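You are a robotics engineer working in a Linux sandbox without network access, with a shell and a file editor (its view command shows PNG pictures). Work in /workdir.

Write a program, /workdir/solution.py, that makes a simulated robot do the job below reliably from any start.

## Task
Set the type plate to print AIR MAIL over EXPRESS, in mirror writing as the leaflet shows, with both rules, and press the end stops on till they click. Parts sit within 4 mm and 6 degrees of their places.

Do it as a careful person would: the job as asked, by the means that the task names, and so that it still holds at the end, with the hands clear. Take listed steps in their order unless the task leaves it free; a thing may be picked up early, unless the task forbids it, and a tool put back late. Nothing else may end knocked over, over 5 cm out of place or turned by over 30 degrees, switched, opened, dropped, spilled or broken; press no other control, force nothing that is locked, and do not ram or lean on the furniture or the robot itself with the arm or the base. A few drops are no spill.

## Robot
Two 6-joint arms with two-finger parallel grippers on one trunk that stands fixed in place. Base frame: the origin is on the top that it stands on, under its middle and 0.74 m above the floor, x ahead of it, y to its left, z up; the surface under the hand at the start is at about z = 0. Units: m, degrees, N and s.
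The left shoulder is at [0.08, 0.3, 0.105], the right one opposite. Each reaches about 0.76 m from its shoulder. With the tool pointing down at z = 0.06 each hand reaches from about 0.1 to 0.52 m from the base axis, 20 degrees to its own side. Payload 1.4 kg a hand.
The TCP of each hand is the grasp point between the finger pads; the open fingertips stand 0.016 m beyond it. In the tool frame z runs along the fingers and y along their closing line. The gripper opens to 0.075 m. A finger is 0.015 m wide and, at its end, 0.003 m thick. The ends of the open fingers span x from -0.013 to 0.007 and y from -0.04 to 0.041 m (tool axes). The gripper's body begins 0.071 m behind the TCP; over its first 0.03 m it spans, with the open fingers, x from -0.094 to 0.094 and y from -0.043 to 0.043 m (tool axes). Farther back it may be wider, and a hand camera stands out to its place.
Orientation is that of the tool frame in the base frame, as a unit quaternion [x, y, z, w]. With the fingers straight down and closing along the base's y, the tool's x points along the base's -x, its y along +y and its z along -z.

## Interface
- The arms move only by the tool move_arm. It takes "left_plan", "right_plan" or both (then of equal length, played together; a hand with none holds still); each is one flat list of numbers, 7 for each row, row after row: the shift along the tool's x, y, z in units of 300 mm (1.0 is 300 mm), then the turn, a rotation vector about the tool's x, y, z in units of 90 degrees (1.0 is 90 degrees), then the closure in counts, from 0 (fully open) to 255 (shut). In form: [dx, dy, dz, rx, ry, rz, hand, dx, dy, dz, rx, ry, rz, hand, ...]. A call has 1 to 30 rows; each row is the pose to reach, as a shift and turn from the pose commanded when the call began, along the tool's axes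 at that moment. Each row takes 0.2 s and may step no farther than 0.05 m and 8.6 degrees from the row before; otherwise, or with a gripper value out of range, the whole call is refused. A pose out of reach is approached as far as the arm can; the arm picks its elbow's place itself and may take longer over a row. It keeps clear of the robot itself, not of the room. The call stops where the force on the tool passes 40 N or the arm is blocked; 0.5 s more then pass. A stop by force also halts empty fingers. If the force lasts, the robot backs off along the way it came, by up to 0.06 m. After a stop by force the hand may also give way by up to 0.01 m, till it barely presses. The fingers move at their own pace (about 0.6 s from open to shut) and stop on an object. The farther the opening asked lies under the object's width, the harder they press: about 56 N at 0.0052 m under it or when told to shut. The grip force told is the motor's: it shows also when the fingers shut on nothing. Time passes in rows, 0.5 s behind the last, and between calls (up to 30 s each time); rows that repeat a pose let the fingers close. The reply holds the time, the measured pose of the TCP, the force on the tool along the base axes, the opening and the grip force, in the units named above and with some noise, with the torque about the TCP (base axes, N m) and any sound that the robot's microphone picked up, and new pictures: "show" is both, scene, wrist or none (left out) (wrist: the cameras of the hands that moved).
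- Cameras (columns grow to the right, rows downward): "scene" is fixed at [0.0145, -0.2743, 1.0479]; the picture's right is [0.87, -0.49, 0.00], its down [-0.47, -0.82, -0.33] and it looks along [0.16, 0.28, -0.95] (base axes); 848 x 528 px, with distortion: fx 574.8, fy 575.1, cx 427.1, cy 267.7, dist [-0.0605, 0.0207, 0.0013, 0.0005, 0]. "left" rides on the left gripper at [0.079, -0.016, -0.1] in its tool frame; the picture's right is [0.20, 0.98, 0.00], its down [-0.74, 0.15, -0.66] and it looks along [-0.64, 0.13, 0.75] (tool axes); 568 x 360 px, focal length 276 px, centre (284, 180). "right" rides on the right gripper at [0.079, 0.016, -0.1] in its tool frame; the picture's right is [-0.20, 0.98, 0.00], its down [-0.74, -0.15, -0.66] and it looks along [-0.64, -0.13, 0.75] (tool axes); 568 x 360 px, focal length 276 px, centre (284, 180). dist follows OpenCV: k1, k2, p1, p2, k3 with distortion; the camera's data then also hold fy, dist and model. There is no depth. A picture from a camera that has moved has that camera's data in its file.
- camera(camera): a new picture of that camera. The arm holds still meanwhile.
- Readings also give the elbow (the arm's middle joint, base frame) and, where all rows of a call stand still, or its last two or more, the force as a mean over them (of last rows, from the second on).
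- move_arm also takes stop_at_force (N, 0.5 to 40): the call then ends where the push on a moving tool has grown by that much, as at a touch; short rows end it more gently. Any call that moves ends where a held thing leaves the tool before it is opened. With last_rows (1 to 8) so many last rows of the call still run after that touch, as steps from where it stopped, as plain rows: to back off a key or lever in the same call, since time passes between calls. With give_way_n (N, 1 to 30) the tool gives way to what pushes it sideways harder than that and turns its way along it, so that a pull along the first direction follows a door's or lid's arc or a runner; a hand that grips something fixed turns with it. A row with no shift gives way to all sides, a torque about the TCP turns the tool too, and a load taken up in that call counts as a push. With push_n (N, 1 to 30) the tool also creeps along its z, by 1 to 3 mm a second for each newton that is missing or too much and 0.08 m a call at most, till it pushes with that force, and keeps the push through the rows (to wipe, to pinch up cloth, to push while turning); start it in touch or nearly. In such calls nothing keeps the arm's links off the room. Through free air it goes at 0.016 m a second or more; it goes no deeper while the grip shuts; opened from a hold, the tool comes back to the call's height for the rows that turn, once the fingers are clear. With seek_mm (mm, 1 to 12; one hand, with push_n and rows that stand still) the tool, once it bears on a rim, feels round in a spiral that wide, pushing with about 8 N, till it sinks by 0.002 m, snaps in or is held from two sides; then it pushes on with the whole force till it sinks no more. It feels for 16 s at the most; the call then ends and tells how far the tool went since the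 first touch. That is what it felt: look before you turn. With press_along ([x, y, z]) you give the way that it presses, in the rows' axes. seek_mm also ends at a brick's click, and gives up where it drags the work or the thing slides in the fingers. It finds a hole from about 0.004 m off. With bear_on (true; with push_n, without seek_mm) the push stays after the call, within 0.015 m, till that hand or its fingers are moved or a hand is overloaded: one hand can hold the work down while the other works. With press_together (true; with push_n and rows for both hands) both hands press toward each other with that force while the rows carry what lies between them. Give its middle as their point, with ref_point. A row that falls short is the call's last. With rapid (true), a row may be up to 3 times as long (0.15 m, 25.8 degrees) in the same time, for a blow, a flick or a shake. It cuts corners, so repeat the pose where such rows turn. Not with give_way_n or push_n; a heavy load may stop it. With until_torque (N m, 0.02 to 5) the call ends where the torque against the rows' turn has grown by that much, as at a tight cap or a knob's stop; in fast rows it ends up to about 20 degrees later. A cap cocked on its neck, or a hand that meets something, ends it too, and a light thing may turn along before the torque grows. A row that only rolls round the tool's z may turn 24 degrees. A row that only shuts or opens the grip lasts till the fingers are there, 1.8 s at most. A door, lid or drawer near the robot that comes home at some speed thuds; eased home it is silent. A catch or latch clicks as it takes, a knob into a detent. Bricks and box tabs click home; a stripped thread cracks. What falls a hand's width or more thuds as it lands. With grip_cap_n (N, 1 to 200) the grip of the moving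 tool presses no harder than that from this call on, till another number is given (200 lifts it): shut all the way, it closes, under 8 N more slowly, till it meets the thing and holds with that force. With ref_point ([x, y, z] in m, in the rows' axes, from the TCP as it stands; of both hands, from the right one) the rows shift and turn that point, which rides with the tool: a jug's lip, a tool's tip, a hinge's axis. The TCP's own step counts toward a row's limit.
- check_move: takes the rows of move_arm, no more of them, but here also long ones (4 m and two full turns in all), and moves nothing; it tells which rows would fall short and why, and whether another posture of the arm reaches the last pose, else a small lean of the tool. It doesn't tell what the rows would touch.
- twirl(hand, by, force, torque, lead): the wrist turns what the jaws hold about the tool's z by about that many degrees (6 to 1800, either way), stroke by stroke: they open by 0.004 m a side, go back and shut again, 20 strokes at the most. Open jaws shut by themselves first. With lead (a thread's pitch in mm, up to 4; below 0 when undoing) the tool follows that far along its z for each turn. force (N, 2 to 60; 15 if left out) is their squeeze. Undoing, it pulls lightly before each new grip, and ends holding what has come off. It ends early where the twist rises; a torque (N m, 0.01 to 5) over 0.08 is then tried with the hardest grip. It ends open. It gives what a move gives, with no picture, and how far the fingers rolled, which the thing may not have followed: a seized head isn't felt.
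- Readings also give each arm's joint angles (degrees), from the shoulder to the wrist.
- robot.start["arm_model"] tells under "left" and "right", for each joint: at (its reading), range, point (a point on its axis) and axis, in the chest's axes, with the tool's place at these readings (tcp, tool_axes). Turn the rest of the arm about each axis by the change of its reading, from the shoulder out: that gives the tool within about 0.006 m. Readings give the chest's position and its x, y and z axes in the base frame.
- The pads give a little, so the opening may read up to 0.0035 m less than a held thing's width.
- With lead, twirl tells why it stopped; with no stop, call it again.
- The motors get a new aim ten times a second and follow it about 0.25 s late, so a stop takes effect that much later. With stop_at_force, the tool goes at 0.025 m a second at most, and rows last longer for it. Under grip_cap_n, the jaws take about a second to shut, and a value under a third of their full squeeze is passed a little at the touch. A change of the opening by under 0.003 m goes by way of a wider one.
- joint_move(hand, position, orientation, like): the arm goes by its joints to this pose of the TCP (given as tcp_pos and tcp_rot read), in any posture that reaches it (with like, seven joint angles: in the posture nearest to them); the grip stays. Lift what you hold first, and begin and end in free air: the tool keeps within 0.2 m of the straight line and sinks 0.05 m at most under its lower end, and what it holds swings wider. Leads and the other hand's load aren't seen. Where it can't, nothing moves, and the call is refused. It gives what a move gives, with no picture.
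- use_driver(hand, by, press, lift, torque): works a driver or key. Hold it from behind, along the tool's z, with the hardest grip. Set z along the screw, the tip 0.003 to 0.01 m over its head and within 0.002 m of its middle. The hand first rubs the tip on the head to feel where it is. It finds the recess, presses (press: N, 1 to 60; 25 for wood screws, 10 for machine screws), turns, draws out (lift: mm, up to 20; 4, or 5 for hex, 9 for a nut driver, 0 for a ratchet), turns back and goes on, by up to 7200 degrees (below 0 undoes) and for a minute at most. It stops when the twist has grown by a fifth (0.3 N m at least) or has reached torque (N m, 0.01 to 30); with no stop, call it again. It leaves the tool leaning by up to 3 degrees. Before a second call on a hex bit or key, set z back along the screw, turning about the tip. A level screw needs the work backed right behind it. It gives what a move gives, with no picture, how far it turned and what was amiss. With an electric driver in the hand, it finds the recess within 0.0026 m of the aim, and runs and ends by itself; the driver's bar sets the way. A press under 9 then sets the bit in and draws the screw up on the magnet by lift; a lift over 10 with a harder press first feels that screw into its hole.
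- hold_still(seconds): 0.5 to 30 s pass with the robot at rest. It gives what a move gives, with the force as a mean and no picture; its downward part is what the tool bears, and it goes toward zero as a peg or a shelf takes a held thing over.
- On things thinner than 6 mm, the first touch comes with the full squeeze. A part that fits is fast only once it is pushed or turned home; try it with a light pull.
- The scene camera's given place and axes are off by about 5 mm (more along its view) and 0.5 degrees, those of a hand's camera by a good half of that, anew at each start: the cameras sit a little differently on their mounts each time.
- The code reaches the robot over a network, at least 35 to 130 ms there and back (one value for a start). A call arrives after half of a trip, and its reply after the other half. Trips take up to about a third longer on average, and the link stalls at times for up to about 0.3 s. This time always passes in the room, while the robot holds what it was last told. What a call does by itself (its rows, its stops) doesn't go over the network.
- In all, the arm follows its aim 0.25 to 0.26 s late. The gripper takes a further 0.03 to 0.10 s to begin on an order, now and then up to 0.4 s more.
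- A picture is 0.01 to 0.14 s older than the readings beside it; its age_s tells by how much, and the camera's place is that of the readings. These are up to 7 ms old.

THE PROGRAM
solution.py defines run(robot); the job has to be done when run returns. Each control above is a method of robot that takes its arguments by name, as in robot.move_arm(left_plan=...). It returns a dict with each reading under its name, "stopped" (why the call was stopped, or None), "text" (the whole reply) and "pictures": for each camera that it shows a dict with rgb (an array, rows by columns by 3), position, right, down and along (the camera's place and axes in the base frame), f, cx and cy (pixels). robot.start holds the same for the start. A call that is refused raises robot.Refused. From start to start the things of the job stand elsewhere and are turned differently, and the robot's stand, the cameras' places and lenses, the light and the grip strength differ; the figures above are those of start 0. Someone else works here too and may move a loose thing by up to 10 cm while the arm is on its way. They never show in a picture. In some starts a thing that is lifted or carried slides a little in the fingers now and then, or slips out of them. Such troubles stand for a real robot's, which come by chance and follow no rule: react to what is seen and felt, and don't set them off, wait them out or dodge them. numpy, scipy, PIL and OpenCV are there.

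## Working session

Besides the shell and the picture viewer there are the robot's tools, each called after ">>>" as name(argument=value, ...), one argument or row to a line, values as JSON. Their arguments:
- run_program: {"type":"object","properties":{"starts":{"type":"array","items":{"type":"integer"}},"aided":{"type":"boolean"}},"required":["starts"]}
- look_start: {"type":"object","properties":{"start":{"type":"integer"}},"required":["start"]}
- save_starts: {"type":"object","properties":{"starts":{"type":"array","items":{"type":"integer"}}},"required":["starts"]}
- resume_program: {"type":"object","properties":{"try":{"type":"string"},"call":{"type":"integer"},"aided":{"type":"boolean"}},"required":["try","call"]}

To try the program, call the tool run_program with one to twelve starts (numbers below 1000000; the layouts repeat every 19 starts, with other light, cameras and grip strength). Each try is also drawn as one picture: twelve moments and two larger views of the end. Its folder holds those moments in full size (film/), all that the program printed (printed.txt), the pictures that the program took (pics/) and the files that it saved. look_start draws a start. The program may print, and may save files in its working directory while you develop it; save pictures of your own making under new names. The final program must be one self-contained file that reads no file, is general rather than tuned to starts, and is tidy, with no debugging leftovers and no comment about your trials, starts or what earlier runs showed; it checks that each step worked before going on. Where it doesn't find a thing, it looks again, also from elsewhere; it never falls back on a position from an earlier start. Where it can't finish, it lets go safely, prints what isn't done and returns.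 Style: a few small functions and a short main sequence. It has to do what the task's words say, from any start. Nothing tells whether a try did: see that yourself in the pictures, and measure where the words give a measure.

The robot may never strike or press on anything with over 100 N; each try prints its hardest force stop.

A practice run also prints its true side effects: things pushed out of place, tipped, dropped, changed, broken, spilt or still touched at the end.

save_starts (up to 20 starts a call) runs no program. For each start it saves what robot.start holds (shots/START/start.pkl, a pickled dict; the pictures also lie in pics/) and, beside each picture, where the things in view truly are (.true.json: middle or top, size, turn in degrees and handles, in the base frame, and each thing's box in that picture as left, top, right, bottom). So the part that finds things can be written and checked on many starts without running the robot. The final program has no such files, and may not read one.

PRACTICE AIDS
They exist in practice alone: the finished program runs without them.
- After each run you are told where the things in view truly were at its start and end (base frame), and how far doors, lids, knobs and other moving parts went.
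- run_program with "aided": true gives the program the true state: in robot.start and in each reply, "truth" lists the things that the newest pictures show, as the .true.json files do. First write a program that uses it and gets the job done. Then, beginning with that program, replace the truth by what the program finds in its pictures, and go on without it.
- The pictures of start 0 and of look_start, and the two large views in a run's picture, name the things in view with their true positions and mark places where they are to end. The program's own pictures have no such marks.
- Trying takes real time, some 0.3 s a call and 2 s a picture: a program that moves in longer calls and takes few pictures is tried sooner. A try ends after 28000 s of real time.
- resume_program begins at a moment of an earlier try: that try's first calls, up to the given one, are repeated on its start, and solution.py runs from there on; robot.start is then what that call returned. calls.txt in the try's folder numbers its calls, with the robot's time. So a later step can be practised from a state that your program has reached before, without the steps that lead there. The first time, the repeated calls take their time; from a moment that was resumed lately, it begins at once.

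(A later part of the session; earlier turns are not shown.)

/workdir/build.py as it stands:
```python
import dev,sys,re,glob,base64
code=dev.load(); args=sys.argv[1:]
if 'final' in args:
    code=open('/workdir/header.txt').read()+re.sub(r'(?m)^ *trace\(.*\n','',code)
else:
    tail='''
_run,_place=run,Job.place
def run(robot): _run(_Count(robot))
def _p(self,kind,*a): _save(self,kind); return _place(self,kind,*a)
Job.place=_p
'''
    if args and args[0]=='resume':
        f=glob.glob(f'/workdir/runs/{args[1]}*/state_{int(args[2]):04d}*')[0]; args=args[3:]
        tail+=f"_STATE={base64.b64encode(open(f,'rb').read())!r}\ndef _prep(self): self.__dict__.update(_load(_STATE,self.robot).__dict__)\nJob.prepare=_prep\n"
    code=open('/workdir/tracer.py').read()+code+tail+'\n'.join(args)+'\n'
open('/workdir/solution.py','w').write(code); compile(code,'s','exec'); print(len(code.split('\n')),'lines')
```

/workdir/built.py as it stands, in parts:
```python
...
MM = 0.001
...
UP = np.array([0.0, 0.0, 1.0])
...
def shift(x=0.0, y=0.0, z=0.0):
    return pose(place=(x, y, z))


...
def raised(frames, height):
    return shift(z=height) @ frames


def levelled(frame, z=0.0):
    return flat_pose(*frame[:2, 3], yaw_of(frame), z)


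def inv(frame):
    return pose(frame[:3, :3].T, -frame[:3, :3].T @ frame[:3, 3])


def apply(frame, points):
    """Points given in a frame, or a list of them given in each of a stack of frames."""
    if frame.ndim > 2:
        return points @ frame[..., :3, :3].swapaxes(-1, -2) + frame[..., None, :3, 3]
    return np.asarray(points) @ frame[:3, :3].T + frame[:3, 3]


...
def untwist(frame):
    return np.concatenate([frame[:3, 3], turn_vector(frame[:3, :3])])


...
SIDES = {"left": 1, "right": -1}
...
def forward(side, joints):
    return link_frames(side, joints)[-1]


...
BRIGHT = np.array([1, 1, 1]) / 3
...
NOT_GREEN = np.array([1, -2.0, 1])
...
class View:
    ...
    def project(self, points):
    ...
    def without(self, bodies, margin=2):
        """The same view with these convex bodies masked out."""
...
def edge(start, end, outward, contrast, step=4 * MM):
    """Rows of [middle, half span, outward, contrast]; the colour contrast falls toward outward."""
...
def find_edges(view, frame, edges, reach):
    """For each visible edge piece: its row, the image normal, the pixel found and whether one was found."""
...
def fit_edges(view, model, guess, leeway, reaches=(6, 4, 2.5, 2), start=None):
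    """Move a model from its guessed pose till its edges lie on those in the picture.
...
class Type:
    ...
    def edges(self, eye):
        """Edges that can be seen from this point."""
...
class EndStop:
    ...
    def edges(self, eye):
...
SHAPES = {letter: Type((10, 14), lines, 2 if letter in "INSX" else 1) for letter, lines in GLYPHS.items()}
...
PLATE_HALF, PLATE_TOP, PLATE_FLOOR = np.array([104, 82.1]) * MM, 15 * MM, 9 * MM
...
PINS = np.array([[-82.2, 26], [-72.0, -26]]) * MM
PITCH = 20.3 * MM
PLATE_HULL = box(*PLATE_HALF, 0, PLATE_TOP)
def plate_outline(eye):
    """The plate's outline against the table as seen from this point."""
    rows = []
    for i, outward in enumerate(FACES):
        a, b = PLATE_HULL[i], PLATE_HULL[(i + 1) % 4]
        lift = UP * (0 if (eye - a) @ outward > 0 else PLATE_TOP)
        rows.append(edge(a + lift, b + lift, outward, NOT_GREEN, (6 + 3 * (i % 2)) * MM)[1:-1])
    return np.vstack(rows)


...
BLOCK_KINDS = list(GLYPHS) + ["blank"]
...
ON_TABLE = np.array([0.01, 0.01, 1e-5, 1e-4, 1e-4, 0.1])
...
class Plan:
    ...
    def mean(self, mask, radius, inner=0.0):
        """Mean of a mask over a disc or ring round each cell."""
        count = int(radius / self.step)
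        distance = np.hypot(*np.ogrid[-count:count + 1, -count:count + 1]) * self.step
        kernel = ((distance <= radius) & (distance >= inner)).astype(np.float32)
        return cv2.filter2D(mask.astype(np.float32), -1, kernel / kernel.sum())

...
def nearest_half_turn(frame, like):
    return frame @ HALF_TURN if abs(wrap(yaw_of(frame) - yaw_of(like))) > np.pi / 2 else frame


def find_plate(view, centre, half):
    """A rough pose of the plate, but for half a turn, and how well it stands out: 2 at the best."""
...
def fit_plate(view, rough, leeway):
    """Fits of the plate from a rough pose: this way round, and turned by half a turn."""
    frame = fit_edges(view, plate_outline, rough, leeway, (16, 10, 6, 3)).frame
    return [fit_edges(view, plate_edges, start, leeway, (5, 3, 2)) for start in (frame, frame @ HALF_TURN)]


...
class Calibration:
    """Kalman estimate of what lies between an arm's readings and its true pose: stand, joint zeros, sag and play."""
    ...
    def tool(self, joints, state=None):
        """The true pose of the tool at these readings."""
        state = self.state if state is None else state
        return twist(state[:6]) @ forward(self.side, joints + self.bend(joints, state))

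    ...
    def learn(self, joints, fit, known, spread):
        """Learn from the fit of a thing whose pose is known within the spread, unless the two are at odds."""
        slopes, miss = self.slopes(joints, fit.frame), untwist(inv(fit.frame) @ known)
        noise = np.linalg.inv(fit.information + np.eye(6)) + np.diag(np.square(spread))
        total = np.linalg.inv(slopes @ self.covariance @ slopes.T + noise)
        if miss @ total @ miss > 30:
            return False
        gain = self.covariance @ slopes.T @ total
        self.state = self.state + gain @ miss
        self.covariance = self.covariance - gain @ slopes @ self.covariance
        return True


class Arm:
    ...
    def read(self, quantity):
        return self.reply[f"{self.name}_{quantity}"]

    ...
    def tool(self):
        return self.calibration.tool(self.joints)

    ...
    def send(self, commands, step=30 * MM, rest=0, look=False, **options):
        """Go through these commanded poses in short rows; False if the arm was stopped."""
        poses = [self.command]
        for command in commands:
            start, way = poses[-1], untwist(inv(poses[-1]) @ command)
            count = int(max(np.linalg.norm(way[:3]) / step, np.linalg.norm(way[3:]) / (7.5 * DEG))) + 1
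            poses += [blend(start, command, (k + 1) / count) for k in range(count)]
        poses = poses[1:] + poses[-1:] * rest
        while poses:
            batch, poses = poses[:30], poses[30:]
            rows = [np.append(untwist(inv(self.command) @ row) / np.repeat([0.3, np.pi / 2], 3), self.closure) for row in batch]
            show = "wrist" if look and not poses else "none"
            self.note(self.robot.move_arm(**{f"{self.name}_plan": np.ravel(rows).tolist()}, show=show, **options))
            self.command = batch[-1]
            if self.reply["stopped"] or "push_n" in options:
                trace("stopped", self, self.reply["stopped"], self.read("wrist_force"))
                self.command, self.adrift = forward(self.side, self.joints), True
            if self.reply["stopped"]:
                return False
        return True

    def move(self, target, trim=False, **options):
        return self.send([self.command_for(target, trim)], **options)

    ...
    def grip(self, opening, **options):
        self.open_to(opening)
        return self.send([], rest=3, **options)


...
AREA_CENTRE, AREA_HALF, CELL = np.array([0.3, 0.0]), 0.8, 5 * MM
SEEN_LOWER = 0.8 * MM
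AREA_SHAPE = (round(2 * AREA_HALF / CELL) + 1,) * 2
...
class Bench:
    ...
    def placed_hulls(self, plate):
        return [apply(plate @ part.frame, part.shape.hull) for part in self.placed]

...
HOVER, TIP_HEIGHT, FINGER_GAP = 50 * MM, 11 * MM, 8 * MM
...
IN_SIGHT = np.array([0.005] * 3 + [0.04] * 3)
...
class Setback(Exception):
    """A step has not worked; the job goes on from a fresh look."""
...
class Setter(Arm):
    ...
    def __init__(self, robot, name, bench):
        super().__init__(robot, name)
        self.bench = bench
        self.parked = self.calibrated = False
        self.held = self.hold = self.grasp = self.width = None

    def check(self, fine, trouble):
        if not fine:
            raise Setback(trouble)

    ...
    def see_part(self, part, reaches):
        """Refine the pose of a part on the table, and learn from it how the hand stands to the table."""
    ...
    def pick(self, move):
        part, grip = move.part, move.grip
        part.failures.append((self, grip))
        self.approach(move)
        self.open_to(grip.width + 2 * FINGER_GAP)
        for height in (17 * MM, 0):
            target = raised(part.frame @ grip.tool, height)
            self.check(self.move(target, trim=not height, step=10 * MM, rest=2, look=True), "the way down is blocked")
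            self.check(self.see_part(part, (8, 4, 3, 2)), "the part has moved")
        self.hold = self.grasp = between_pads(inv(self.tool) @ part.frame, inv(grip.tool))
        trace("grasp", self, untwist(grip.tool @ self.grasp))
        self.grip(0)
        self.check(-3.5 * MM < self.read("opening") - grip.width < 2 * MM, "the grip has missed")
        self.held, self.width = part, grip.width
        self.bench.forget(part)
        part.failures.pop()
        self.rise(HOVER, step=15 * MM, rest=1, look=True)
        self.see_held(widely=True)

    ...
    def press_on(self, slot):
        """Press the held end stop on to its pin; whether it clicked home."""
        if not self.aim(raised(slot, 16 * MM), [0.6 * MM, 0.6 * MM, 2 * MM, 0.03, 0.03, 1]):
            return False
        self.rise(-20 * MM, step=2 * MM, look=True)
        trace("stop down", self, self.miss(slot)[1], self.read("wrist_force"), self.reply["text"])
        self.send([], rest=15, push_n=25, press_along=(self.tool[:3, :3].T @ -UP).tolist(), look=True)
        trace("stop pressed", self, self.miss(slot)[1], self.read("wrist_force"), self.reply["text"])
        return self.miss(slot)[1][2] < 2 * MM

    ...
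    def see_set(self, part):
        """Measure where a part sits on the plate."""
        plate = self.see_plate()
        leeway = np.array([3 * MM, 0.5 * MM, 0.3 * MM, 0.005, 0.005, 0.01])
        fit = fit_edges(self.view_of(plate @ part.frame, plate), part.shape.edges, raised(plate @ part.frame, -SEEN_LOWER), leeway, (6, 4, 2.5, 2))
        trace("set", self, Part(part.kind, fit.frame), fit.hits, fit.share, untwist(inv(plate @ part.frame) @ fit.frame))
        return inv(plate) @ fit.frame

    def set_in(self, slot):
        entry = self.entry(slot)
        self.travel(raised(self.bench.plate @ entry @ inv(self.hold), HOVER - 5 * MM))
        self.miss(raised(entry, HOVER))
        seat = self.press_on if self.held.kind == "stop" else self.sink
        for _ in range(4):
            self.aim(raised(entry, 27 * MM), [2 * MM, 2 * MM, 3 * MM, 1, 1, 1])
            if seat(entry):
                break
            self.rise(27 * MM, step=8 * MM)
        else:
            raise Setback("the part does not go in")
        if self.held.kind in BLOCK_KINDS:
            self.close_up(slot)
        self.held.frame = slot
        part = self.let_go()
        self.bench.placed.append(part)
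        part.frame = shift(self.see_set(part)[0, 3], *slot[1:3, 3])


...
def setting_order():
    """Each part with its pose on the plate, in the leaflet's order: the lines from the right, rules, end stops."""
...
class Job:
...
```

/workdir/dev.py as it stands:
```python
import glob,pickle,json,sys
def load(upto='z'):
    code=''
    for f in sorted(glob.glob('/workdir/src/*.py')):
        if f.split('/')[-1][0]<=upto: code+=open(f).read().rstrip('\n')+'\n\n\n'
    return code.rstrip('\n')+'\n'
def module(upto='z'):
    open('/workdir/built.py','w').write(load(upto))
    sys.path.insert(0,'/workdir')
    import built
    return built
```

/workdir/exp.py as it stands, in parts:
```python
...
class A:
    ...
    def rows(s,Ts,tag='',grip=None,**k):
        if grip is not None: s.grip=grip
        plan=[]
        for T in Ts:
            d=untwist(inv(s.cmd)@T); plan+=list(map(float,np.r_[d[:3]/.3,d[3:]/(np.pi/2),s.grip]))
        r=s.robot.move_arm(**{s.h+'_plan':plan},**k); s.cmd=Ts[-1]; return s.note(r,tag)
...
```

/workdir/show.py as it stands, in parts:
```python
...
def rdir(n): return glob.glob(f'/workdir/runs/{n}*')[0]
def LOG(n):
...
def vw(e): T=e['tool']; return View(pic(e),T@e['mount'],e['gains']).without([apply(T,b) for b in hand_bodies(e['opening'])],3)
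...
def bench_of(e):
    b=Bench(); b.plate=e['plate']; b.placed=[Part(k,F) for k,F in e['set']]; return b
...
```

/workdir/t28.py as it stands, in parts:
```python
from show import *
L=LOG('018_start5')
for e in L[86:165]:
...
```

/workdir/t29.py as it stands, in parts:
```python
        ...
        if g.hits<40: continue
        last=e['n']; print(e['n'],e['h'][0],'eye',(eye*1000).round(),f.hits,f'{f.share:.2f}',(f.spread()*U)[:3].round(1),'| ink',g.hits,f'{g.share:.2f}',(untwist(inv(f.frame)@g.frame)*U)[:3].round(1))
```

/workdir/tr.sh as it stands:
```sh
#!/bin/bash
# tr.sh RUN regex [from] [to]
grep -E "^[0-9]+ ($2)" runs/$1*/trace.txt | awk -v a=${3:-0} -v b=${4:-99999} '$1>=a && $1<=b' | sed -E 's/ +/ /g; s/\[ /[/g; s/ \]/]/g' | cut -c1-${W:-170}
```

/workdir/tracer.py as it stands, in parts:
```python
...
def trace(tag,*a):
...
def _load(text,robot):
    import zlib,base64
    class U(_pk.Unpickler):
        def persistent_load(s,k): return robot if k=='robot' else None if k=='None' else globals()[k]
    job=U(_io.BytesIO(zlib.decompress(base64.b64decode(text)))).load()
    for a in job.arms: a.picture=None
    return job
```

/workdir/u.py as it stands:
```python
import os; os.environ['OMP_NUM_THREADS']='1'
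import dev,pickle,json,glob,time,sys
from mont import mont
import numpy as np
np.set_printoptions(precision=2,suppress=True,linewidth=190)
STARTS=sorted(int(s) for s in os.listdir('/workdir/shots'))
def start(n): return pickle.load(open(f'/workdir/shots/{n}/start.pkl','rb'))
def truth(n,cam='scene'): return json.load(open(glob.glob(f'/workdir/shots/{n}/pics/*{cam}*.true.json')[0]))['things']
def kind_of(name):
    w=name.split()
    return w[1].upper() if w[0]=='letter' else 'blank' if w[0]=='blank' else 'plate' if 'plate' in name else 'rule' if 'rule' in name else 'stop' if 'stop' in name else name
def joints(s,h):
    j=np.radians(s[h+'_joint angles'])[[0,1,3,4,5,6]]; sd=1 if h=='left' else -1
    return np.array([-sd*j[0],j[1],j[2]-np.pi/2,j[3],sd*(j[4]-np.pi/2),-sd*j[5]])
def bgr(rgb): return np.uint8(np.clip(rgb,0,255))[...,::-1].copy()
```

```bash
cd /workdir && cat > ed.py <<'E'
import glob
def sub(f,a,b):
    f=glob.glob(f'/workdir/src/{f}_*.py')[0]; s=open(f).read(); assert s.count(a)==1,(f,a,s.count(a)); open(f,'w').write(s.replace(a,b))
def between(f,a,b,new):
    f=glob.glob(f'/workdir/src/{f}_*.py')[0]; s=open(f).read(); assert s.count(a)==1,(f,a,s.count(a)); i=s.index(a); j=s.index(b,i+1) if b else len(s); open(f,'w').write(s[:i]+new+s[j:])
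E
python3 - <<'E'
from ed import *
between('g','            if self.reply["stopped"] or "push_n"','        return True\n\n    def move','''            halted = bool(self.reply["stopped"]) or "out of reach" in self.reply["text"]
            if halted or "push_n" in options:
                trace("stopped", self, self.reply["stopped"], self.read("wrist_force"))
                self.command, self.adrift = forward(self.side, self.joints), True
            if halted:
                return False
''')
sub('d','''        lift = UP * (0 if (eye - a) @ outward > 0 else PLATE_TOP)
        rows.append(edge(a + lift, b + lift, outward, NOT_GREEN, (6 + 3 * (i % 2)) * MM)[1:-1])''','''        lift, contrast = (0, NOT_GREEN - BRIGHT) if (eye - a) @ outward > 0 else (UP * PLATE_TOP, NOT_GREEN)
        rows.append(edge(a + lift, b + lift, outward, contrast, (6 + 3 * (i % 2)) * MM)[1:-1])''')
sub('d','PITCH = 20.3 * MM','PITCH = 20.1 * MM')
sub('h','SEEN_LOWER = 0.8 * MM','SEEN_LOWER = 1.4 * MM')
between('j','        for height in (17 * MM, 0):','        self.hold = self.grasp','''        for height in (17 * MM, 0, 0, 0, 0):
            target = raised(part.frame @ grip.tool, height)
            self.check(self.move(target, trim=not height, step=10 * MM, rest=2, look=True), "the way down is blocked")
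            self.check(self.see_part(part, (8, 4, 3, 2)), "the part has moved")
            if (np.abs(self.tool - part.frame @ grip.tool)[:3, 3] < 2.5 * MM).all():
                break
        else:
            raise Setback("the hand does not get to the part")
''')
sub('j','''        self.check(-3.5 * MM < self.read("opening") - grip.width < 2 * MM, "the grip has missed")
''','''        trace("grip", self, 1000 * (self.read("opening") - grip.width))
        if not -3.5 * MM < self.read("opening") - grip.width < 2 * MM:
            self.grip(grip.width + 2 * FINGER_GAP)
            raise Setback("the grip has missed")
''')
sub('j','''        part.frame = shift(self.see_set(part)[0, 3], *slot[1:3, 3])''','''        self.see_set(part)''')
sub('j','self.read("wrist_force"), self.reply["text"])\n        self.send','self.read("wrist_force"))\n        self.send')
sub('j','self.read("wrist_force"), self.reply["text"])\n        return','self.read("wrist_force"))\n        return')
E
cat > e1.py <<'E'
_prep0=Job.prepare
def _prep1(self):
    _prep0(self)
    for p,(k,s) in zip(self.bench.placed,setting_order()): p.frame=s
Job.prepare=_prep1
E
python3 build.py resume 019_start0 418 "$(cat e1.py)"
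```

```text
1616 lines
```

>>> resume_program(
  try="runs/019_start0",
  call=418,
)

```text
start 0: the program crashed; ended at 822 s after 0 calls; force stops 0; side effects: none; picture: runs/021_start0/film.png
truly, at the start (base frame, m): type plate middle [0.31, 0.0, 0.011], turned -90.0 degrees; letter a type block middle [0.433, 0.103, 0.012], turned -48.0 degrees; letter i type block middle [0.332, -0.412, 0.012], turned 22.0 degrees; letter r type block middle [0.269, 0.234, 0.012], turned -133.0 degrees; blank type block middle [0.427, -0.328, 0.01], turned 73.0 degrees; letter m type block middle [0.19, 0.047, 0.012], turned 34.0 degrees; letter a type block middle [0.419, 0.274, 0.012], turned -14.0 degrees; letter i type block middle [0.467, 0.351, 0.012], turned -58.0 degrees; letter l type block middle [0.232, 0.163, 0.012], turned -139.0 degrees; letter e type block middle [0.382, -0.359, 0.012], turned -10.0 degrees; letter x type block middle [0.453, 0.017, 0.012], turned 150.0 degrees; letter p type block middle [0.173, -0.117, 0.012], turned 129.0 degrees; letter r type block middle [0.255, 0.359, 0.012], turned -62.0 degrees; letter e type block middle [0.501, -0.072, 0.012], turned 25.0 degrees; letter s type block middle [0.225, -0.23, 0.012], turned 123.0 degrees; letter s type block middle [0.397, -0.23, 0.012], turned 25.0 degrees
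truly, at the end (base frame, m): type plate middle [0.31, 0.0, 0.011], turned -90.0 degrees; letter a type block middle [0.336, -0.082, 0.021], turned -90.0 degrees; letter i type block middle [0.336, -0.062, 0.021], turned 90.0 degrees; letter r type block middle [0.284, -0.012, 0.021], turned -90.0 degrees; blank type block middle [0.336, -0.022, 0.019], turned 90.0 degrees; letter m type block middle [0.336, -0.002, 0.021], turned -90.0 degrees; letter a type block middle [0.336, 0.018, 0.021], turned -90.0 degrees; letter i type block middle [0.336, 0.038, 0.021], turned -90.0 degrees; letter l type block middle [0.336, 0.058, 0.021], turned -90.0 degrees; letter e type block middle [0.284, -0.072, 0.021], turned -90.0 degrees; letter x type block middle [0.284, -0.052, 0.021], turned 90.0 degrees; letter p type block middle [0.284, -0.032, 0.021], turned -90.0 degrees; letter r type block middle [0.336, -0.042, 0.021], turned -90.0 degrees; letter e type block middle [0.284, 0.008, 0.021], turned -90.0 degrees; letter s type block middle [0.284, 0.029, 0.021], turned -90.0 degrees; letter s type block middle [0.284, 0.049, 0.021], turned 90.0 degrees
Traceback (most recent call last):
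  File "solution.py", line 1605, in run
    def run(robot): _run(_Count(robot))
                    ~~~~^^^^^^^^^^^^^^^
  File "solution.py", line 1595, in run
    job = Job(robot)
  File "solution.py", line 1504, in __init__
    self.arms = [Setter(robot, name, self.bench) for name in SIDES]
                 ~~~~~~^^^^^^^^^^^^^^^^^^^^^^^^^
  File "solution.py", line 1235, in __init__
    super().__init__(robot, name)
    ~~~~~~~~~~~~~~~~^^^^^^^^^^^^^
  File "solution.py", line 825, in __init__
    self.gains = white_balance(robot.start["pictures"][name])
                               ~~~~~~~~~~~~~~~~~~~~~~~^^^^^^
KeyError: 'right'
```

```bash
cd /workdir && python3 - <<'E'
s=open('build.py').read()
s=s.replace('def _prep(self): self.__dict__.update(_load(_STATE,self.robot).__dict__)\\nJob.prepare=_prep\\n','def _init(self,robot): self.__dict__.update(_load(_STATE,robot).__dict__)\\nJob.__init__=_init\\nJob.prepare=lambda self:None\\n')
open('build.py','w').write(s)
E
grep -c "_init" build.py; python3 build.py resume 019_start0 418 "$(cat e1.py)"
```

```text
1
1617 lines
```

>>> resume_program(
  try="runs/019_start0",
  call=418,
)

```text
start 0: the program ran to its end; ended at 1177 s after 167 calls; force stops 0; side effects: none; picture: runs/022_start0/film.png
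truly, at the start (base frame, m): type plate middle [0.31, 0.0, 0.011], turned -90.0 degrees; letter a type block middle [0.433, 0.103, 0.012], turned -48.0 degrees; letter i type block middle [0.332, -0.412, 0.012], turned 22.0 degrees; letter r type block middle [0.269, 0.234, 0.012], turned -133.0 degrees; blank type block middle [0.427, -0.328, 0.01], turned 73.0 degrees; letter m type block middle [0.19, 0.047, 0.012], turned 34.0 degrees; letter a type block middle [0.419, 0.274, 0.012], turned -14.0 degrees; letter i type block middle [0.467, 0.351, 0.012], turned -58.0 degrees; letter l type block middle [0.232, 0.163, 0.012], turned -139.0 degrees; letter e type block middle [0.382, -0.359, 0.012], turned -10.0 degrees; letter x type block middle [0.453, 0.017, 0.012], turned 150.0 degrees; letter p type block middle [0.173, -0.117, 0.012], turned 129.0 degrees; letter r type block middle [0.255, 0.359, 0.012], turned -62.0 degrees; letter e type block middle [0.501, -0.072, 0.012], turned 25.0 degrees; letter s type block middle [0.225, -0.23, 0.012], turned 123.0 degrees; letter s type block middle [0.397, -0.23, 0.012], turned 25.0 degrees
truly, at the end (base frame, m): type plate middle [0.31, 0.0, 0.011], turned -90.0 degrees; letter a type block middle [0.336, -0.082, 0.021], turned -90.0 degrees; letter i type block middle [0.336, -0.062, 0.021], turned 90.0 degrees; letter r type block middle [0.284, -0.012, 0.021], turned -90.0 degrees; blank type block middle [0.336, -0.022, 0.019], turned 90.0 degrees; letter m type block middle [0.336, -0.002, 0.021], turned -90.0 degrees; letter a type block middle [0.336, 0.018, 0.021], turned -90.0 degrees; letter i type block middle [0.336, 0.038, 0.021], turned -90.0 degrees; letter l type block middle [0.336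, 0.058, 0.021], turned -90.0 degrees; letter e type block middle [0.284, -0.072, 0.021], turned -90.0 degrees; letter x type block middle [0.284, -0.052, 0.021], turned 90.0 degrees; letter p type block middle [0.284, -0.032, 0.021], turned -90.0 degrees; letter r type block middle [0.336, -0.042, 0.021], turned -90.0 degrees; letter e type block middle [0.284, 0.008, 0.021], turned -90.0 degrees; letter s type block middle [0.284, 0.028, 0.021], turned -90.0 degrees; letter s type block middle [0.283, 0.048, 0.021], turned 90.0 degrees
stop: the part has slid in the fingers
stop: the part has slid in the fingers
stop: the part has slid in the fingers
stop: the part has moved
stop: the part has moved
stop: the part is not where it was
stop: the part has moved
stop: the part has moved
stop: the part is not where it was
Not set: stop
```

```bash
cd /workdir && W=130 ./tr.sh 022 "move|plate|aim|set|stop|held|grip" | head -70; grep -i -E "click|sound|heard|push" runs/022_start0/texts.txt | cut -c1-330 | head
```

```text
0 move stop cost 0.01 left (0.100,0.120,0) lean 15 w 20 spot None
5 grip L t=832.1 0.40
6 held L t=833.7 [10, 10, 0, 0, 0, 0, 0] 0.67 [0.2 -0.2 0.4 0. -0. -0.]
7 held L t=837.5 [10, 11, 10, 0, 0, 0, 0] 0.67 [0.2 -0.2 0.3 0. 0. 0.]
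8 plate L t=837.5 56 0.85 0.82 [-1.8 0.3 -0.5 0.1 0.1 0.3]
9 held L t=839.0 [9, 10, 0, 0, 0, 0, 0] 0.60 [0.3 -0.7 0.6 0. -0.1 -0.]
10 plate L t=839.0 54 0.84 0.75 [-0.5 0.4 -0.1 0.2 0. 0.2]
11 aim L t=839.0 [1.2 -0.2 2.7 -0.1 -0.1 -0.3]
12 held L t=840.5 [6] 0.40 [0.7 -0.3 0.9 0. 0. 0.]
13 plate L t=840.5 46 0.82 0.68 [-0.4 -0.1 0.1 -0. -0.1 -0.1]
14 aim L t=840.5 [1.7 0.3 -0. -0.1 0.1 -0.]
15 held L t=841.8 [6] 0.40 [2. 0.2 2.5 0. 0. -0.]
16 plate L t=841.8 46 0.82 0.68 [-0.1 0.2 -0. 0. -0. 0.]
17 aim L t=841.8 [1. 0. 0.1 -0.4 0.3 0.1]
18 held L t=843.0 [6] 0.40 [0.7 -0.3 0.9 0. -0. 0.]
19 plate L t=843.0 44 0.88 0.78 [-0.3 0.2 0. 0. 0. -0.1]
20 aim L t=843.0 [-2.4 -1.5 -4.4 -0.3 0.2 0.2]
21 held L t=844.3 [4] 0.27 [1. -0.1 1.2 0. 0. 0.]
22 plate L t=844.3 48 0.86 0.76 [-0. -0.4 -0.1 0.1 0. 0.]
23 aim L t=844.3 [-1.4 -0.2 0.1 -0.2 0. 0.1]
24 held L t=845.5 [7] 0.47 [0.8 -0.1 0.9 0. 0. -0.]
25 plate L t=845.5 46 0.82 0.68 [0.4 -0.5 0.1 0. 0. -0.2]
26 aim L t=845.5 [-1.3 -0. -0.1 0. 0. 0.2]
27 held L t=846.8 [7] 0.47 [0.8 -0.3 1. 0. 0. -0.]
28 plate L t=846.8 46 0.82 0.68 [0.3 -0.3 -0.1 0.1 0.1 0.]
29 aim L t=846.8 [-0.6 0.6 0.8 0. -0.1 0.1]
30 held L t=849.6 [6] 0.43 [2.4 0.5 3.1 -0. 0. -0.]
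31 plate L t=849.6 43 0.88 0.78 [-0.1 -0.3 -1.1 -0.1 0.1 -0.1]
32 stop down L t=849.6 [2.7 3. 14.3 1.3 -1. 0.3] [-0.7, -0.3, 7.7]
33 stopped L t=853.3 None [-3.5, 3.9, 23.6]
34 held L t=853.3 [0] 0.00 [1.8 0.1 2.5 0. 0. 0.]
35 plate L t=853.3 41 0.85 0.74 [-0.2 -0.6 -1.9 -0.2 0.2 -0.1]
36 stop pressed L t=853.3 [3.3 4.2 13.6 2.7 -2.3 0.9] [-3.5, 3.9, 23.6]
37 held L t=853.3 [0] 0.00 [1.9 0.2 2.5 0. 0. -0.]
38 plate L t=853.3 42 0.89 0.78 [0. -0. -0.5 -0.1 -0. -0.1]
39 held L t=856.2 [3, 0, 6, 0, 0, 0, 3] 0.21 [2.6 0.3 3.5 -0. 0. 0.]
41 held L t=862.0 [0, 0, 10, 0, 10, 0, 0] 0.67 [0.1 -0.3 0.3 0. 0. 0.]
43 move stop cost 0.01 left (0.164,-0.002,-150) lean 15 w 20 spot None
48 grip L t=892.6 0.40
49 held L t=894.2 [10, 10, 9, 0, 0, 0, 0] 0.67 [0.3 -0.2 0.5 0. 0. 0.]
50 held L t=896.9 [8, 10, 10, 0, 0, 0, 0] 0.53 [0.4 -0.1 0.5 0. 0. 0.]
51 plate L t=896.9 55 0.86 0.85 [-1.2 0.5 -0.1 0.1 0.1 0.2]
52 held L t=898.4 [10, 10, 10, 0, 3, 0, 4] 0.67 [0.3 -0.4 0.5 0. -0. 0.]
53 plate L t=898.4 55 0.85 0.79 [-0.8 0.1 -0.4 0.2 0. 0.1]
54 aim L t=898.4 [2.9 1.1 3. 0. -0.3 -0.2]
55 held L t=899.6 [7, 9, 5, 0, 5, 0, 7] 0.47 [0.4 -0.7 0.7 0. -0. -0.]
56 plate L t=899.6 54 0.87 0.82 [-0.3 0.5 0.1 0.2 -0.1 0.1]
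57 aim L t=899.6 [0.6 -0.1 -0.6 -0.2 0.2 -0.1]
58 held L t=901.1 [7] 0.47 [0.9 -0.7 1.1 0. 0. 0.]
59 plate L t=901.1 49 0.86 0.76 [-0.4 -0. -0.5 0.1 0. -0.1]
60 aim L t=901.1 [0.2 -0.4 1.4 -0. 0.1 0.]
61 held L t=904.0 [6] 0.40 [1.6 -0.1 2. 0. 0.1 0.]
62 plate L t=904.0 38 0.95 0.93 [-0.3 0. -0.3 -0.2 0.2 -0.2]
63 stop down L t=904.0 [-0.7 0.3 1.7 0.2 0.1 0.4] [-0.5, 0.2, 2.3]
64 stopped L t=907.6 None [-2.9, 2.9, 21.6]
65 held L t=907.6 [7] 0.50 [2.1 -0.2 2.7 0. 0. 0.]
66 plate L t=907.6 22 0.58 0.44 [-0.8 -2.3 -2.2 -0.3 0.2 -1.4]
67 stop pressed L t=907.6 [0.2 -0.2 1.6 1.1 -1. 2.5] [-2.9, 2.9, 21.6]
68 held L t=907.6 [5] 0.36 [2.1 -0.1 2.7 0. 0.1 0.]
69 plate L t=907.6 24 0.62 0.50 [0. -0.1 -1.6 -0.4 -0.2 -0.1]
70 plate L t=912.1 32 0.68 0.61 [-1.9 0.9 0.6 -0.3 -0.1 0.1]
71 set L t=912.1 stop(0.331,0.083,-92) 10 0.34 [3.2 0.2 -1.3 -0. -0. 0.]
72 move stop cost 0.01 right (0.208,-0.360,90) lean 15 w 20 spot None
77 grip R t=929.9 -0.20
78 held R t=931.5 [11, 11, 11, 0, 0, 0, 0] 0.73 [-0. -0.2 0.2 0. 0. 0.]
79 held R t=938.0 [11, 11, 11, 0, 0, 0, 5] 0.73 [-0.1 -0.2 0.3 0. 0. -0.]
80 plate R t=938.0 50 0.70 0.63 [0. 1.7 2.5 0.4 -0.8 1.5]
81 held R t=939.5 [13, 13, 6, 0, 5, 0, 0] 0.87 [-0.1 -0.3 0.4 0. 0. 0.]
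82 plate R t=939.5 48 0.76 0.74 [0.2 0.3 2.2 0.4 -0.8 0.]
83 aim R t=939.5 [-1. 0.7 1.8 -0.2 0.8 0.2]
43 #64 move_arm time_s: 907.6 | left joints allow a turn about the tool's z of: [60.0, -180.0] | heard: snap
```

```bash
cd /workdir && W=130 ./tr.sh 022 "move|aim|set|stop|held|grip|part" 83 | awk '$2!="held" || NR%4==0' | head -60; grep -i -E "heard" runs/022_start0/texts.txt | cut -c1-330 | head
```

```text
83 aim R t=939.5 [-1. 0.7 1.8 -0.2 0.8 0.2]
86 aim R t=941.2 [0.5 -0.3 -1.6 -0. 0.5 0.2]
87 held R t=943.9 [0] 0.00 [-0.1 -0.3 0.4 0. 0. 0.]
89 stop down R t=943.9 [-0. -0.2 11.8 0.4 1. -0.] [0.4, 1.1, 9.3]
90 stopped R t=947.6 None [-3.0, -4.8, 21.3]
93 stop pressed R t=947.6 [-2.2 0.5 11.7 1.7 4. -0.1] [-3.0, -4.8, 21.3]
98 aim R t=950.5 [-3.5 1.7 -15.3 -0.3 0. -0.2]
99 held R t=951.9 [0, 0, 0, 0, 0, 0, 0] 0.00 [-0.4 0.1 0.5 0. -0. -0.]
103 move stop cost 0.01 left (0.166,0.092,-90) lean 15 w 20 spot None
104 part L t=978.9 stop(0.166,0.094,-90) 30 1.00 [-4.9 0.1 4.8 0. 0. -0.]
105 part L t=980.8 stop(0.166,0.096,-90) 30 1.00 [-3.3 0. 3.3 -0. -0.3 -0.]
106 part L t=982.2 stop(0.167,0.097,-90) 30 1.00 [-2.8 -0.1 2.3 -0.3 0.1 0.]
108 grip L t=983.7 0.40
110 held L t=987.5 [11, 10, 6, 0, 5, 0, 0] 0.73 [-0.1 -0.3 -0. 0. -0. -0.]
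114 aim L t=989.0 [0.4 0.8 2.1 -0.1 0. -0.2]
117 aim L t=990.5 [0.2 0.7 3.8 -0. -0. -0.1]
120 aim L t=991.8 [0.8 0.6 3.9 0.6 -0.6 0.2]
123 aim L t=993.0 [1. 0.8 3.7 0.3 -0.6 0.3]
126 aim L t=994.3 [1.3 1. 3.7 0.3 -0.7 0.1]
129 aim L t=995.5 [1.6 1.1 3.6 0. -0.4 0.1]
132 aim L t=996.8 [1.7 1.2 3.5 0.4 -0.7 0.1]
135 stop down L t=999.4 [1.1 1.8 17.7 1. -1.2 0.2] [-2.3, 4.1, 23.2]
136 stopped L t=1003.1 None [-3.1, 4.9, 24.6]
139 stop pressed L t=1003.1 [-0.3 3.7 15.7 1. -0.8 0.3] [-3.1, 4.9, 24.6]
140 held L t=1003.1 [8] 0.50 [1. 0.9 1.2 -0. 0.1 0.]
144 aim L t=1006.0 [-4.8 -5.1 -13.3 -0.7 1.9 -0.4]
147 aim L t=1007.5 [-0.7 -6.6 -7.3 -1.6 1.2 -0.4]
150 aim L t=1008.7 [0.2 -2.5 -1.6 -0.7 0. 0.2]
153 aim L t=1010.0 [1.1 -0.6 1.4 0. -0.4 0.1]
156 aim L t=1011.5 [1.3 3.2 4.1 0.6 -0.7 0.2]
159 aim L t=1012.7 [1.1 3.3 3.5 0.6 -0.5 -0.1]
162 aim L t=1014.0 [1.1 3.3 3.4 0.5 -0.4 -0.1]
165 aim L t=1015.2 [1.1 3.1 3.3 0.6 -0.3 0.4]
168 aim L t=1016.5 [1.1 3.1 3.1 0.7 -0.3 0.3]
171 aim L t=1017.7 [1.2 3.1 2.9 0.8 -0.5 0.2]
174 stop down L t=1020.6 [0.6 3.5 16.2 1.5 -0.9 0.3] [-0.4, 3.5, 19.3]
175 stopped L t=1024.2 None [-0.7, 4.9, 22.4]
176 held L t=1024.2 [9] 0.56 [0.5 0.8 0.6 -0. 0. -0.]
178 stop pressed L t=1024.2 [-0.4 8.7 7. 3.1 -1.1 0.5] [-0.7, 4.9, 22.4]
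183 aim L t=1027.3 [-6.5 -13.1 -14.4 -3.1 2.6 -1.]
186 aim L t=1028.8 [-1.1 -8.9 -6. -2. 1. -0.4]
189 held L t=1035.7 [6, 0, 0, 0, 0, 0, 0] 0.50 [3.6 0.3 5.1 -0. 0. 0.]
191 move stop cost 0.01 left (0.166,0.000,-150) lean 15 w 20 spot None
192 part L t=1062.6 stop(0.166,0.000,-150) 19 0.66 [-5.8 -0.8 6.9 4.6 0.9 0.]
193 part L t=1064.5 stop(0.169,0.004,-150) 16 0.55 [-2.2 1. 4.3 5.4 0.3 -0.]
194 part L t=1065.9 stop(0.168,0.002,-150) 14 0.47 [-2.5 -0.3 2.9 3. 0. -0.]
197 move stop cost 0.01 right (0.166,0.000,-120) lean 15 w 20 spot None
198 part R t=1085.1 stop(0.166,0.000,-120) 20 0.67 [1.3 1.4 0.9 -2.1 1. -0.]
199 part R t=1087.0 stop(0.167,-0.002,-120) 18 0.60 [-0.8 0.9 -1. -0.9 1. -0.]
200 part R t=1088.5 stop(0.168,-0.003,-120) 14 0.47 [-1.8 0.4 -1.8 -0.3 0.2 -0.]
203 move stop cost 0.10 left (0.166,0.000,-120) lean 0 w 20 spot None
204 part L t=1106.1 stop(0.166,0.000,-120) 5 0.17 [-3.8 -0.6 3. 1.6 1.2 -0.]
207 move stop cost 0.01 left (0.166,0.000,-150) lean 15 w 20 spot None
208 part L t=1124.1 stop(0.166,0.000,-150) 19 0.66 [-5.9 -1. 6.5 4.9 0.9 0.]
209 part L t=1125.9 stop(0.167,0.002,-150) 16 0.55 [-3.9 0.7 4.1 5. 0.1 -0.]
210 part L t=1127.6 stop(0.168,0.002,-150) 13 0.43 [-3.1 -0.2 3.2 3.1 0.3 -0.]
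213 move stop cost 0.01 right (0.168,0.002,-120) lean 15 w 20 spot None
214 part R t=1146.7 stop(0.164,-0.004,-120) 17 0.57 [-2.1 1.3 1.1 -0.9 0.7 -0.]
215 part R t=1148.5 stop(0.167,-0.002,-120) 18 0.60 [-1.4 0.1 -1. -1.9 1. -0.]
216 part R t=1150.0 stop(0.167,-0.002,-120) 12 0.40 [-1. -0.2 -1.9 -1. 0.7 -0.]
43 #64 move_arm time_s: 907.6 | left joints allow a turn about the tool's z of: [60.0, -180.0] | heard: snap
```

View /workdir/runs/022_start0/film.png

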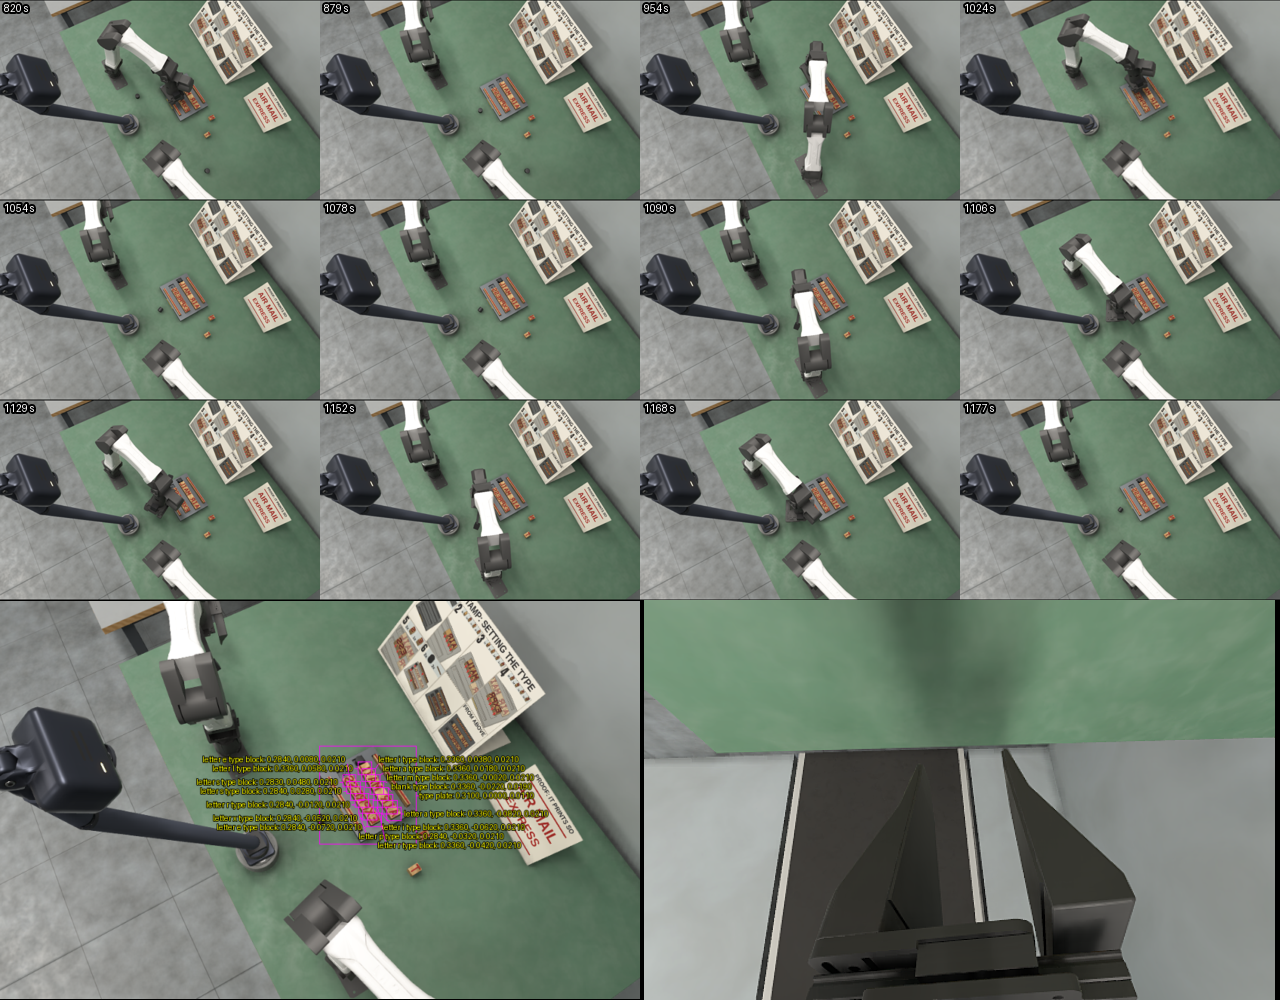

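```bash
cd /workdir && cat > t30.py <<'E'
from show import *
L=LOG('018_start0')
for i in (30,32,34,39,41,43):
    e=L[i]; v=vw(e); b=bench_of(e); b.placed[0].frame=shift(0,.068,.009)
    r=nearest_half_turn(find_plate(v,b.plate[:3,3],.25)[0],b.plate); f=fit_plate(v.without(b.placed_hulls(r),8),r,3*IN_SIGHT)[0]
    G=f.frame@b.placed[0].frame
    m=lambda eye:(lambda E:E[E[:,2]>8*MM])(SHAPES['rule'].edges(eye))
    g=fit_edges(v,m,G,[.001,.0001,.004,1e-4,.01,1e-4],(8,5,3,2)); print(i,f.hits,f'{f.share:.2f}',g.hits,f'{g.share:.2f}',(untwist(inv(G)@g.frame)*U).round(1))
for n,idx in (('022',None),('019_start0',None),('018_start5',None)):
    L=LOG(n); out=[]
    for k,e in enumerate(L):
        if e['tag']=='part' and e['kind'] in('stop','rule') and L[k-1]['tag']!='part':
            v=vw(e); f=fit_edges(v,SHAPES[e['kind']].edges,e['frame'],IN_SIGHT,(10,6,4,2))
            if f.share>.8: out.append(f"{e['kind'][0]}{e['h'][0]}({e['frame'][0,3]:.2f},{e['frame'][1,3]:.2f}) z{f.frame[2,3]*1000:.1f}")
    print(n,*out)
L=LOG('019_start0'); print(*[f"{e['h'][0]}({e['frame'][0,3]:.2f},{e['frame'][1,3]:.2f}) z{fit_edges(vw(e),SHAPES[e['kind']].edges,e['frame'],IN_SIGHT,(10,6,4,2)).frame[2,3]*1000:.1f}" for k,e in enumerate(L) if e['tag']=='part' and e['kind'] in BLOCK_KINDS and L[k-1]['tag']!='part'])
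E
python3 t30.py
```

```text
30 109 0.96 45 0.88 [ 0.8 -0.  -1.6  0.   0.   0. ]
32 64 0.80 33 0.94 [ 0.7  0.  -1.5  0.   0.7 -0. ]
34 58 0.37 0 0.00 [0. 0. 0. 0. 0. 0.]
39 53 0.46 39 0.76 [ 0.6 -0.  -5.7  0.  -2.6  0. ]
41 70 0.91 36 0.95 [-0.5 -0.  -1.5  0.  -0.1  0. ]
43 62 0.39 0 0.00 [0. 0. 0. 0. 0. 0.]
022 sl(0.10,0.12) z5.0 sl(0.16,-0.00) z5.5 sr(0.21,-0.36) z5.2 sl(0.17,0.09) z4.8
019_start0 rl(0.37,0.18) z3.2 rr(0.45,-0.19) z2.7 rl(0.16,0.05) z4.1 rl(0.17,0.00) z5.0 sl(0.10,0.12) z4.9 sl(0.16,-0.00) z5.3 sl(0.17,-0.00) z4.9 sl(0.16,-0.00) z5.4 sl(0.17,-0.00) z5.5 sl(0.16,-0.00) z5.4 sl(0.16,-0.00) z5.5 sl(0.17,0.00) z5.0
018_start5 rl(0.44,0.27) z1.7 rr(0.41,-0.33) z2.2 sl(0.32,0.47) z4.4 sl(0.44,0.13) z3.6 sl(0.39,0.18) z3.5 sl(0.44,0.13) z3.2 sl(0.39,0.18) z3.4 sl(0.43,0.13) z3.2 sl(0.39,0.18) z3.3 sl(0.43,0.13) z2.8
l(0.42,0.11) z1.4 r(0.33,-0.41) z0.1 l(0.25,0.37) z0.8 r(0.42,-0.32) z0.3 l(0.18,0.05) z2.0 l(0.17,-0.04) z2.5 l(0.41,0.28) z1.2 l(0.46,0.36) z0.8 r(0.23,0.17) z3.2 r(0.38,-0.35) z3.6 l(0.17,0.00) z0.8 l(0.45,0.02) z1.4 r(0.17,-0.11) z0.2 r(0.26,0.24) z2.3 r(0.49,-0.07) z-0.8 r(0.30,-0.32) z0.2 r(0.22,-0.22) z0.2 r(0.39,-0.23) z0.2
```

```bash
cd /workdir && cat > t31.py <<'E'
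from show import *
from scipy.optimize import least_squares
import built
for n in ('019_start0','018_start5','018_start0','017'):
    L=LOG(n)
    for k,e in enumerate(L):
        if e['tag']=='grasp' and L[k-1]['kind']=='rule':
            j=k-1
            while L[j-1]['tag']=='part': j-=1
            c=Calibration(SIDES[e['h']]); c.state=L[j]['cal'].copy(); c.state[18:]=0
            p=dict(L[k-1],tool=c.tool(e['joints'])); v=vw(p)
            f=fit_edges(v,SHAPES['rule'].edges,levelled(p['tool']@inv(L[k-1]['tool'])@L[k-1]['frame']),ON_TABLE,(6,4,3,2))
            g=fit_edges(v,SHAPES['rule'].edges,f.frame,IN_SIGHT,(4,3,2))
            H=next(x for x in L[k:] if 'H' in x)['grasp']
            s=[l for l in open(rdir(n)+'/trace.txt') if ' sunk ' in l and int(l.split()[0])>k][:1]
            print(n,k,(untwist(inv(H)@inv(p['tool'])@f.frame)*U).round(1),'free',(untwist(inv(f.frame)@g.frame)*U).round(1),' '.join(s[0].split()[4:11]) if s else '')
R=[]
for n in ('022','019_start0','018_start5'):
    L=LOG(n)
    for k,e in enumerate(L):
        if e['tag']=='part' and e['kind']=='stop' and k<150+600*(n!='022'):
            j=k
            while L[j-1]['tag']=='part': j-=1
            c=Calibration(SIDES[e['h']]); c.state=L[j]['cal'].copy(); v=vw(dict(e,tool=shift(z=-1.2*MM)@c.tool(e['joints'])))
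            f=fit_edges(v,SHAPES['stop'].edges,e['frame'],ON_TABLE,(8,4,3,2)); E,nn,t,ff=find_edges(v,f.frame,SHAPES['stop'].edges(apply(inv(f.frame),v.camera[:3,3])),2.5)
            if ff.mean()<.9: continue
            def res(x):
                P=E[:,:3]*[1+x[2],1+x[2],1+x[3]]+[x[0]*.01,x[1]*.01,0]; return (((v.project(apply(f.frame,P))-t)*nn).sum(1))[ff]
            r=least_squares(res,np.zeros(4),loss='soft_l1',f_scale=.3); R.append((n,k-j,10*(1+r.x[2]),20*(1+r.x[3]),np.std(r.fun)))
for n in ('022','019_start0','018_start5'):
    for s in (0,2): x=np.array([r[2:] for r in R if r[0]==n and r[1]==s]); print(n,s,len(x),x.mean(0),x.std(0))
E
python3 t31.py | sed -E 's/ +/ /g'; W=60 ./tr.sh 022 grip | cut -d' ' -f3,5 | tr '\n' ' '
```

```text
019_start0 502 [-0. 0.4 -0. -0.1 0. 0.1] free [ 0.3 0.1 0. 0.3 -0.3 -0. ] [ 2.3 0.1 2.5 -0.3 -1. -0.1]
019_start0 530 [-0.1 -1. -0.1 -0.3 0. 0.1] free [ 0.6 -0.2 1. -0.1 -0. -0. ] [-1.7 -0.7 1.7 -0.3 -0.4 0.2] [-0.7,
019_start0 564 [ 0.1 -0. -0.1 -0.1 -0. 0.1] free [-1.1 -0.3 1.9 0. 0.1 0. ] [-1.7 -0.7 1.7 -0.3 -0.4 0.2] [-0.7,
019_start0 586 [ 0. -0.3 -0. -0.1 -0. 0.1] free [-1.1 -0.3 1.5 -0.2 0.2 0.1] [-1.7 -0.7 1.7 -0.3 -0.4 0.2] [-0.7,
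018_start5 19 [ 0.4 0.5 -0.3 0.2 -0.2 0.1] free [-0.6 -0.1 0.3 -0.2 0.5 0.1] [ 0.9 1.4 8.7 0.7 -0.4 0.
018_start5 83 [ 0.1 0.3 0. -0.1 -0. 0. ] free [-0.6 0.4 -1. 0.5 0.1 -0. ] [-2.1 0.4 10.6 0.3 0.7 0. ]
018_start0 13 [ 0.4 -0.3 -0.9 -0.4 0. -0.1] free [ 0.3 0.2 -0.7 0.3 0.1 0. ] [-1.4 -0.4 3. 0.1 0.1 0.1] [0.7,
017 508 [ 0.3 -0.4 -0.9 0. 0.2 0.1] free [ 0.2 0.1 0.5 0.8 -0.5 -0.1] [-0.9 -0.6 1.5 -0.1 0.1 0. ]
017 542 [-0.9 -0.1 -1.8 -0.1 -0.1 -0. ] free [ 1.1 -0.2 1.4 0.2 -0.3 -0.1] 
022 0 4 [10.42 20.03 0.2 ] [0.08 0.31 0.04]
022 2 4 [10.36 19.84 0.17] [0.01 0.2 0.03]
019_start0 0 8 [10.42 20.17 0.21] [0.03 0.12 0.03]
019_start0 2 8 [10.43 19.95 0.18] [0.03 0.08 0.02]
018_start5 0 8 [10.34 19.56 0.2 ] [0.05 0.21 0.03]
018_start5 2 8 [10.19 19.37 0.27] [0.11 0.11 0.05]
L 0.40 L 0.40 R -0.20 L 0.40 
```

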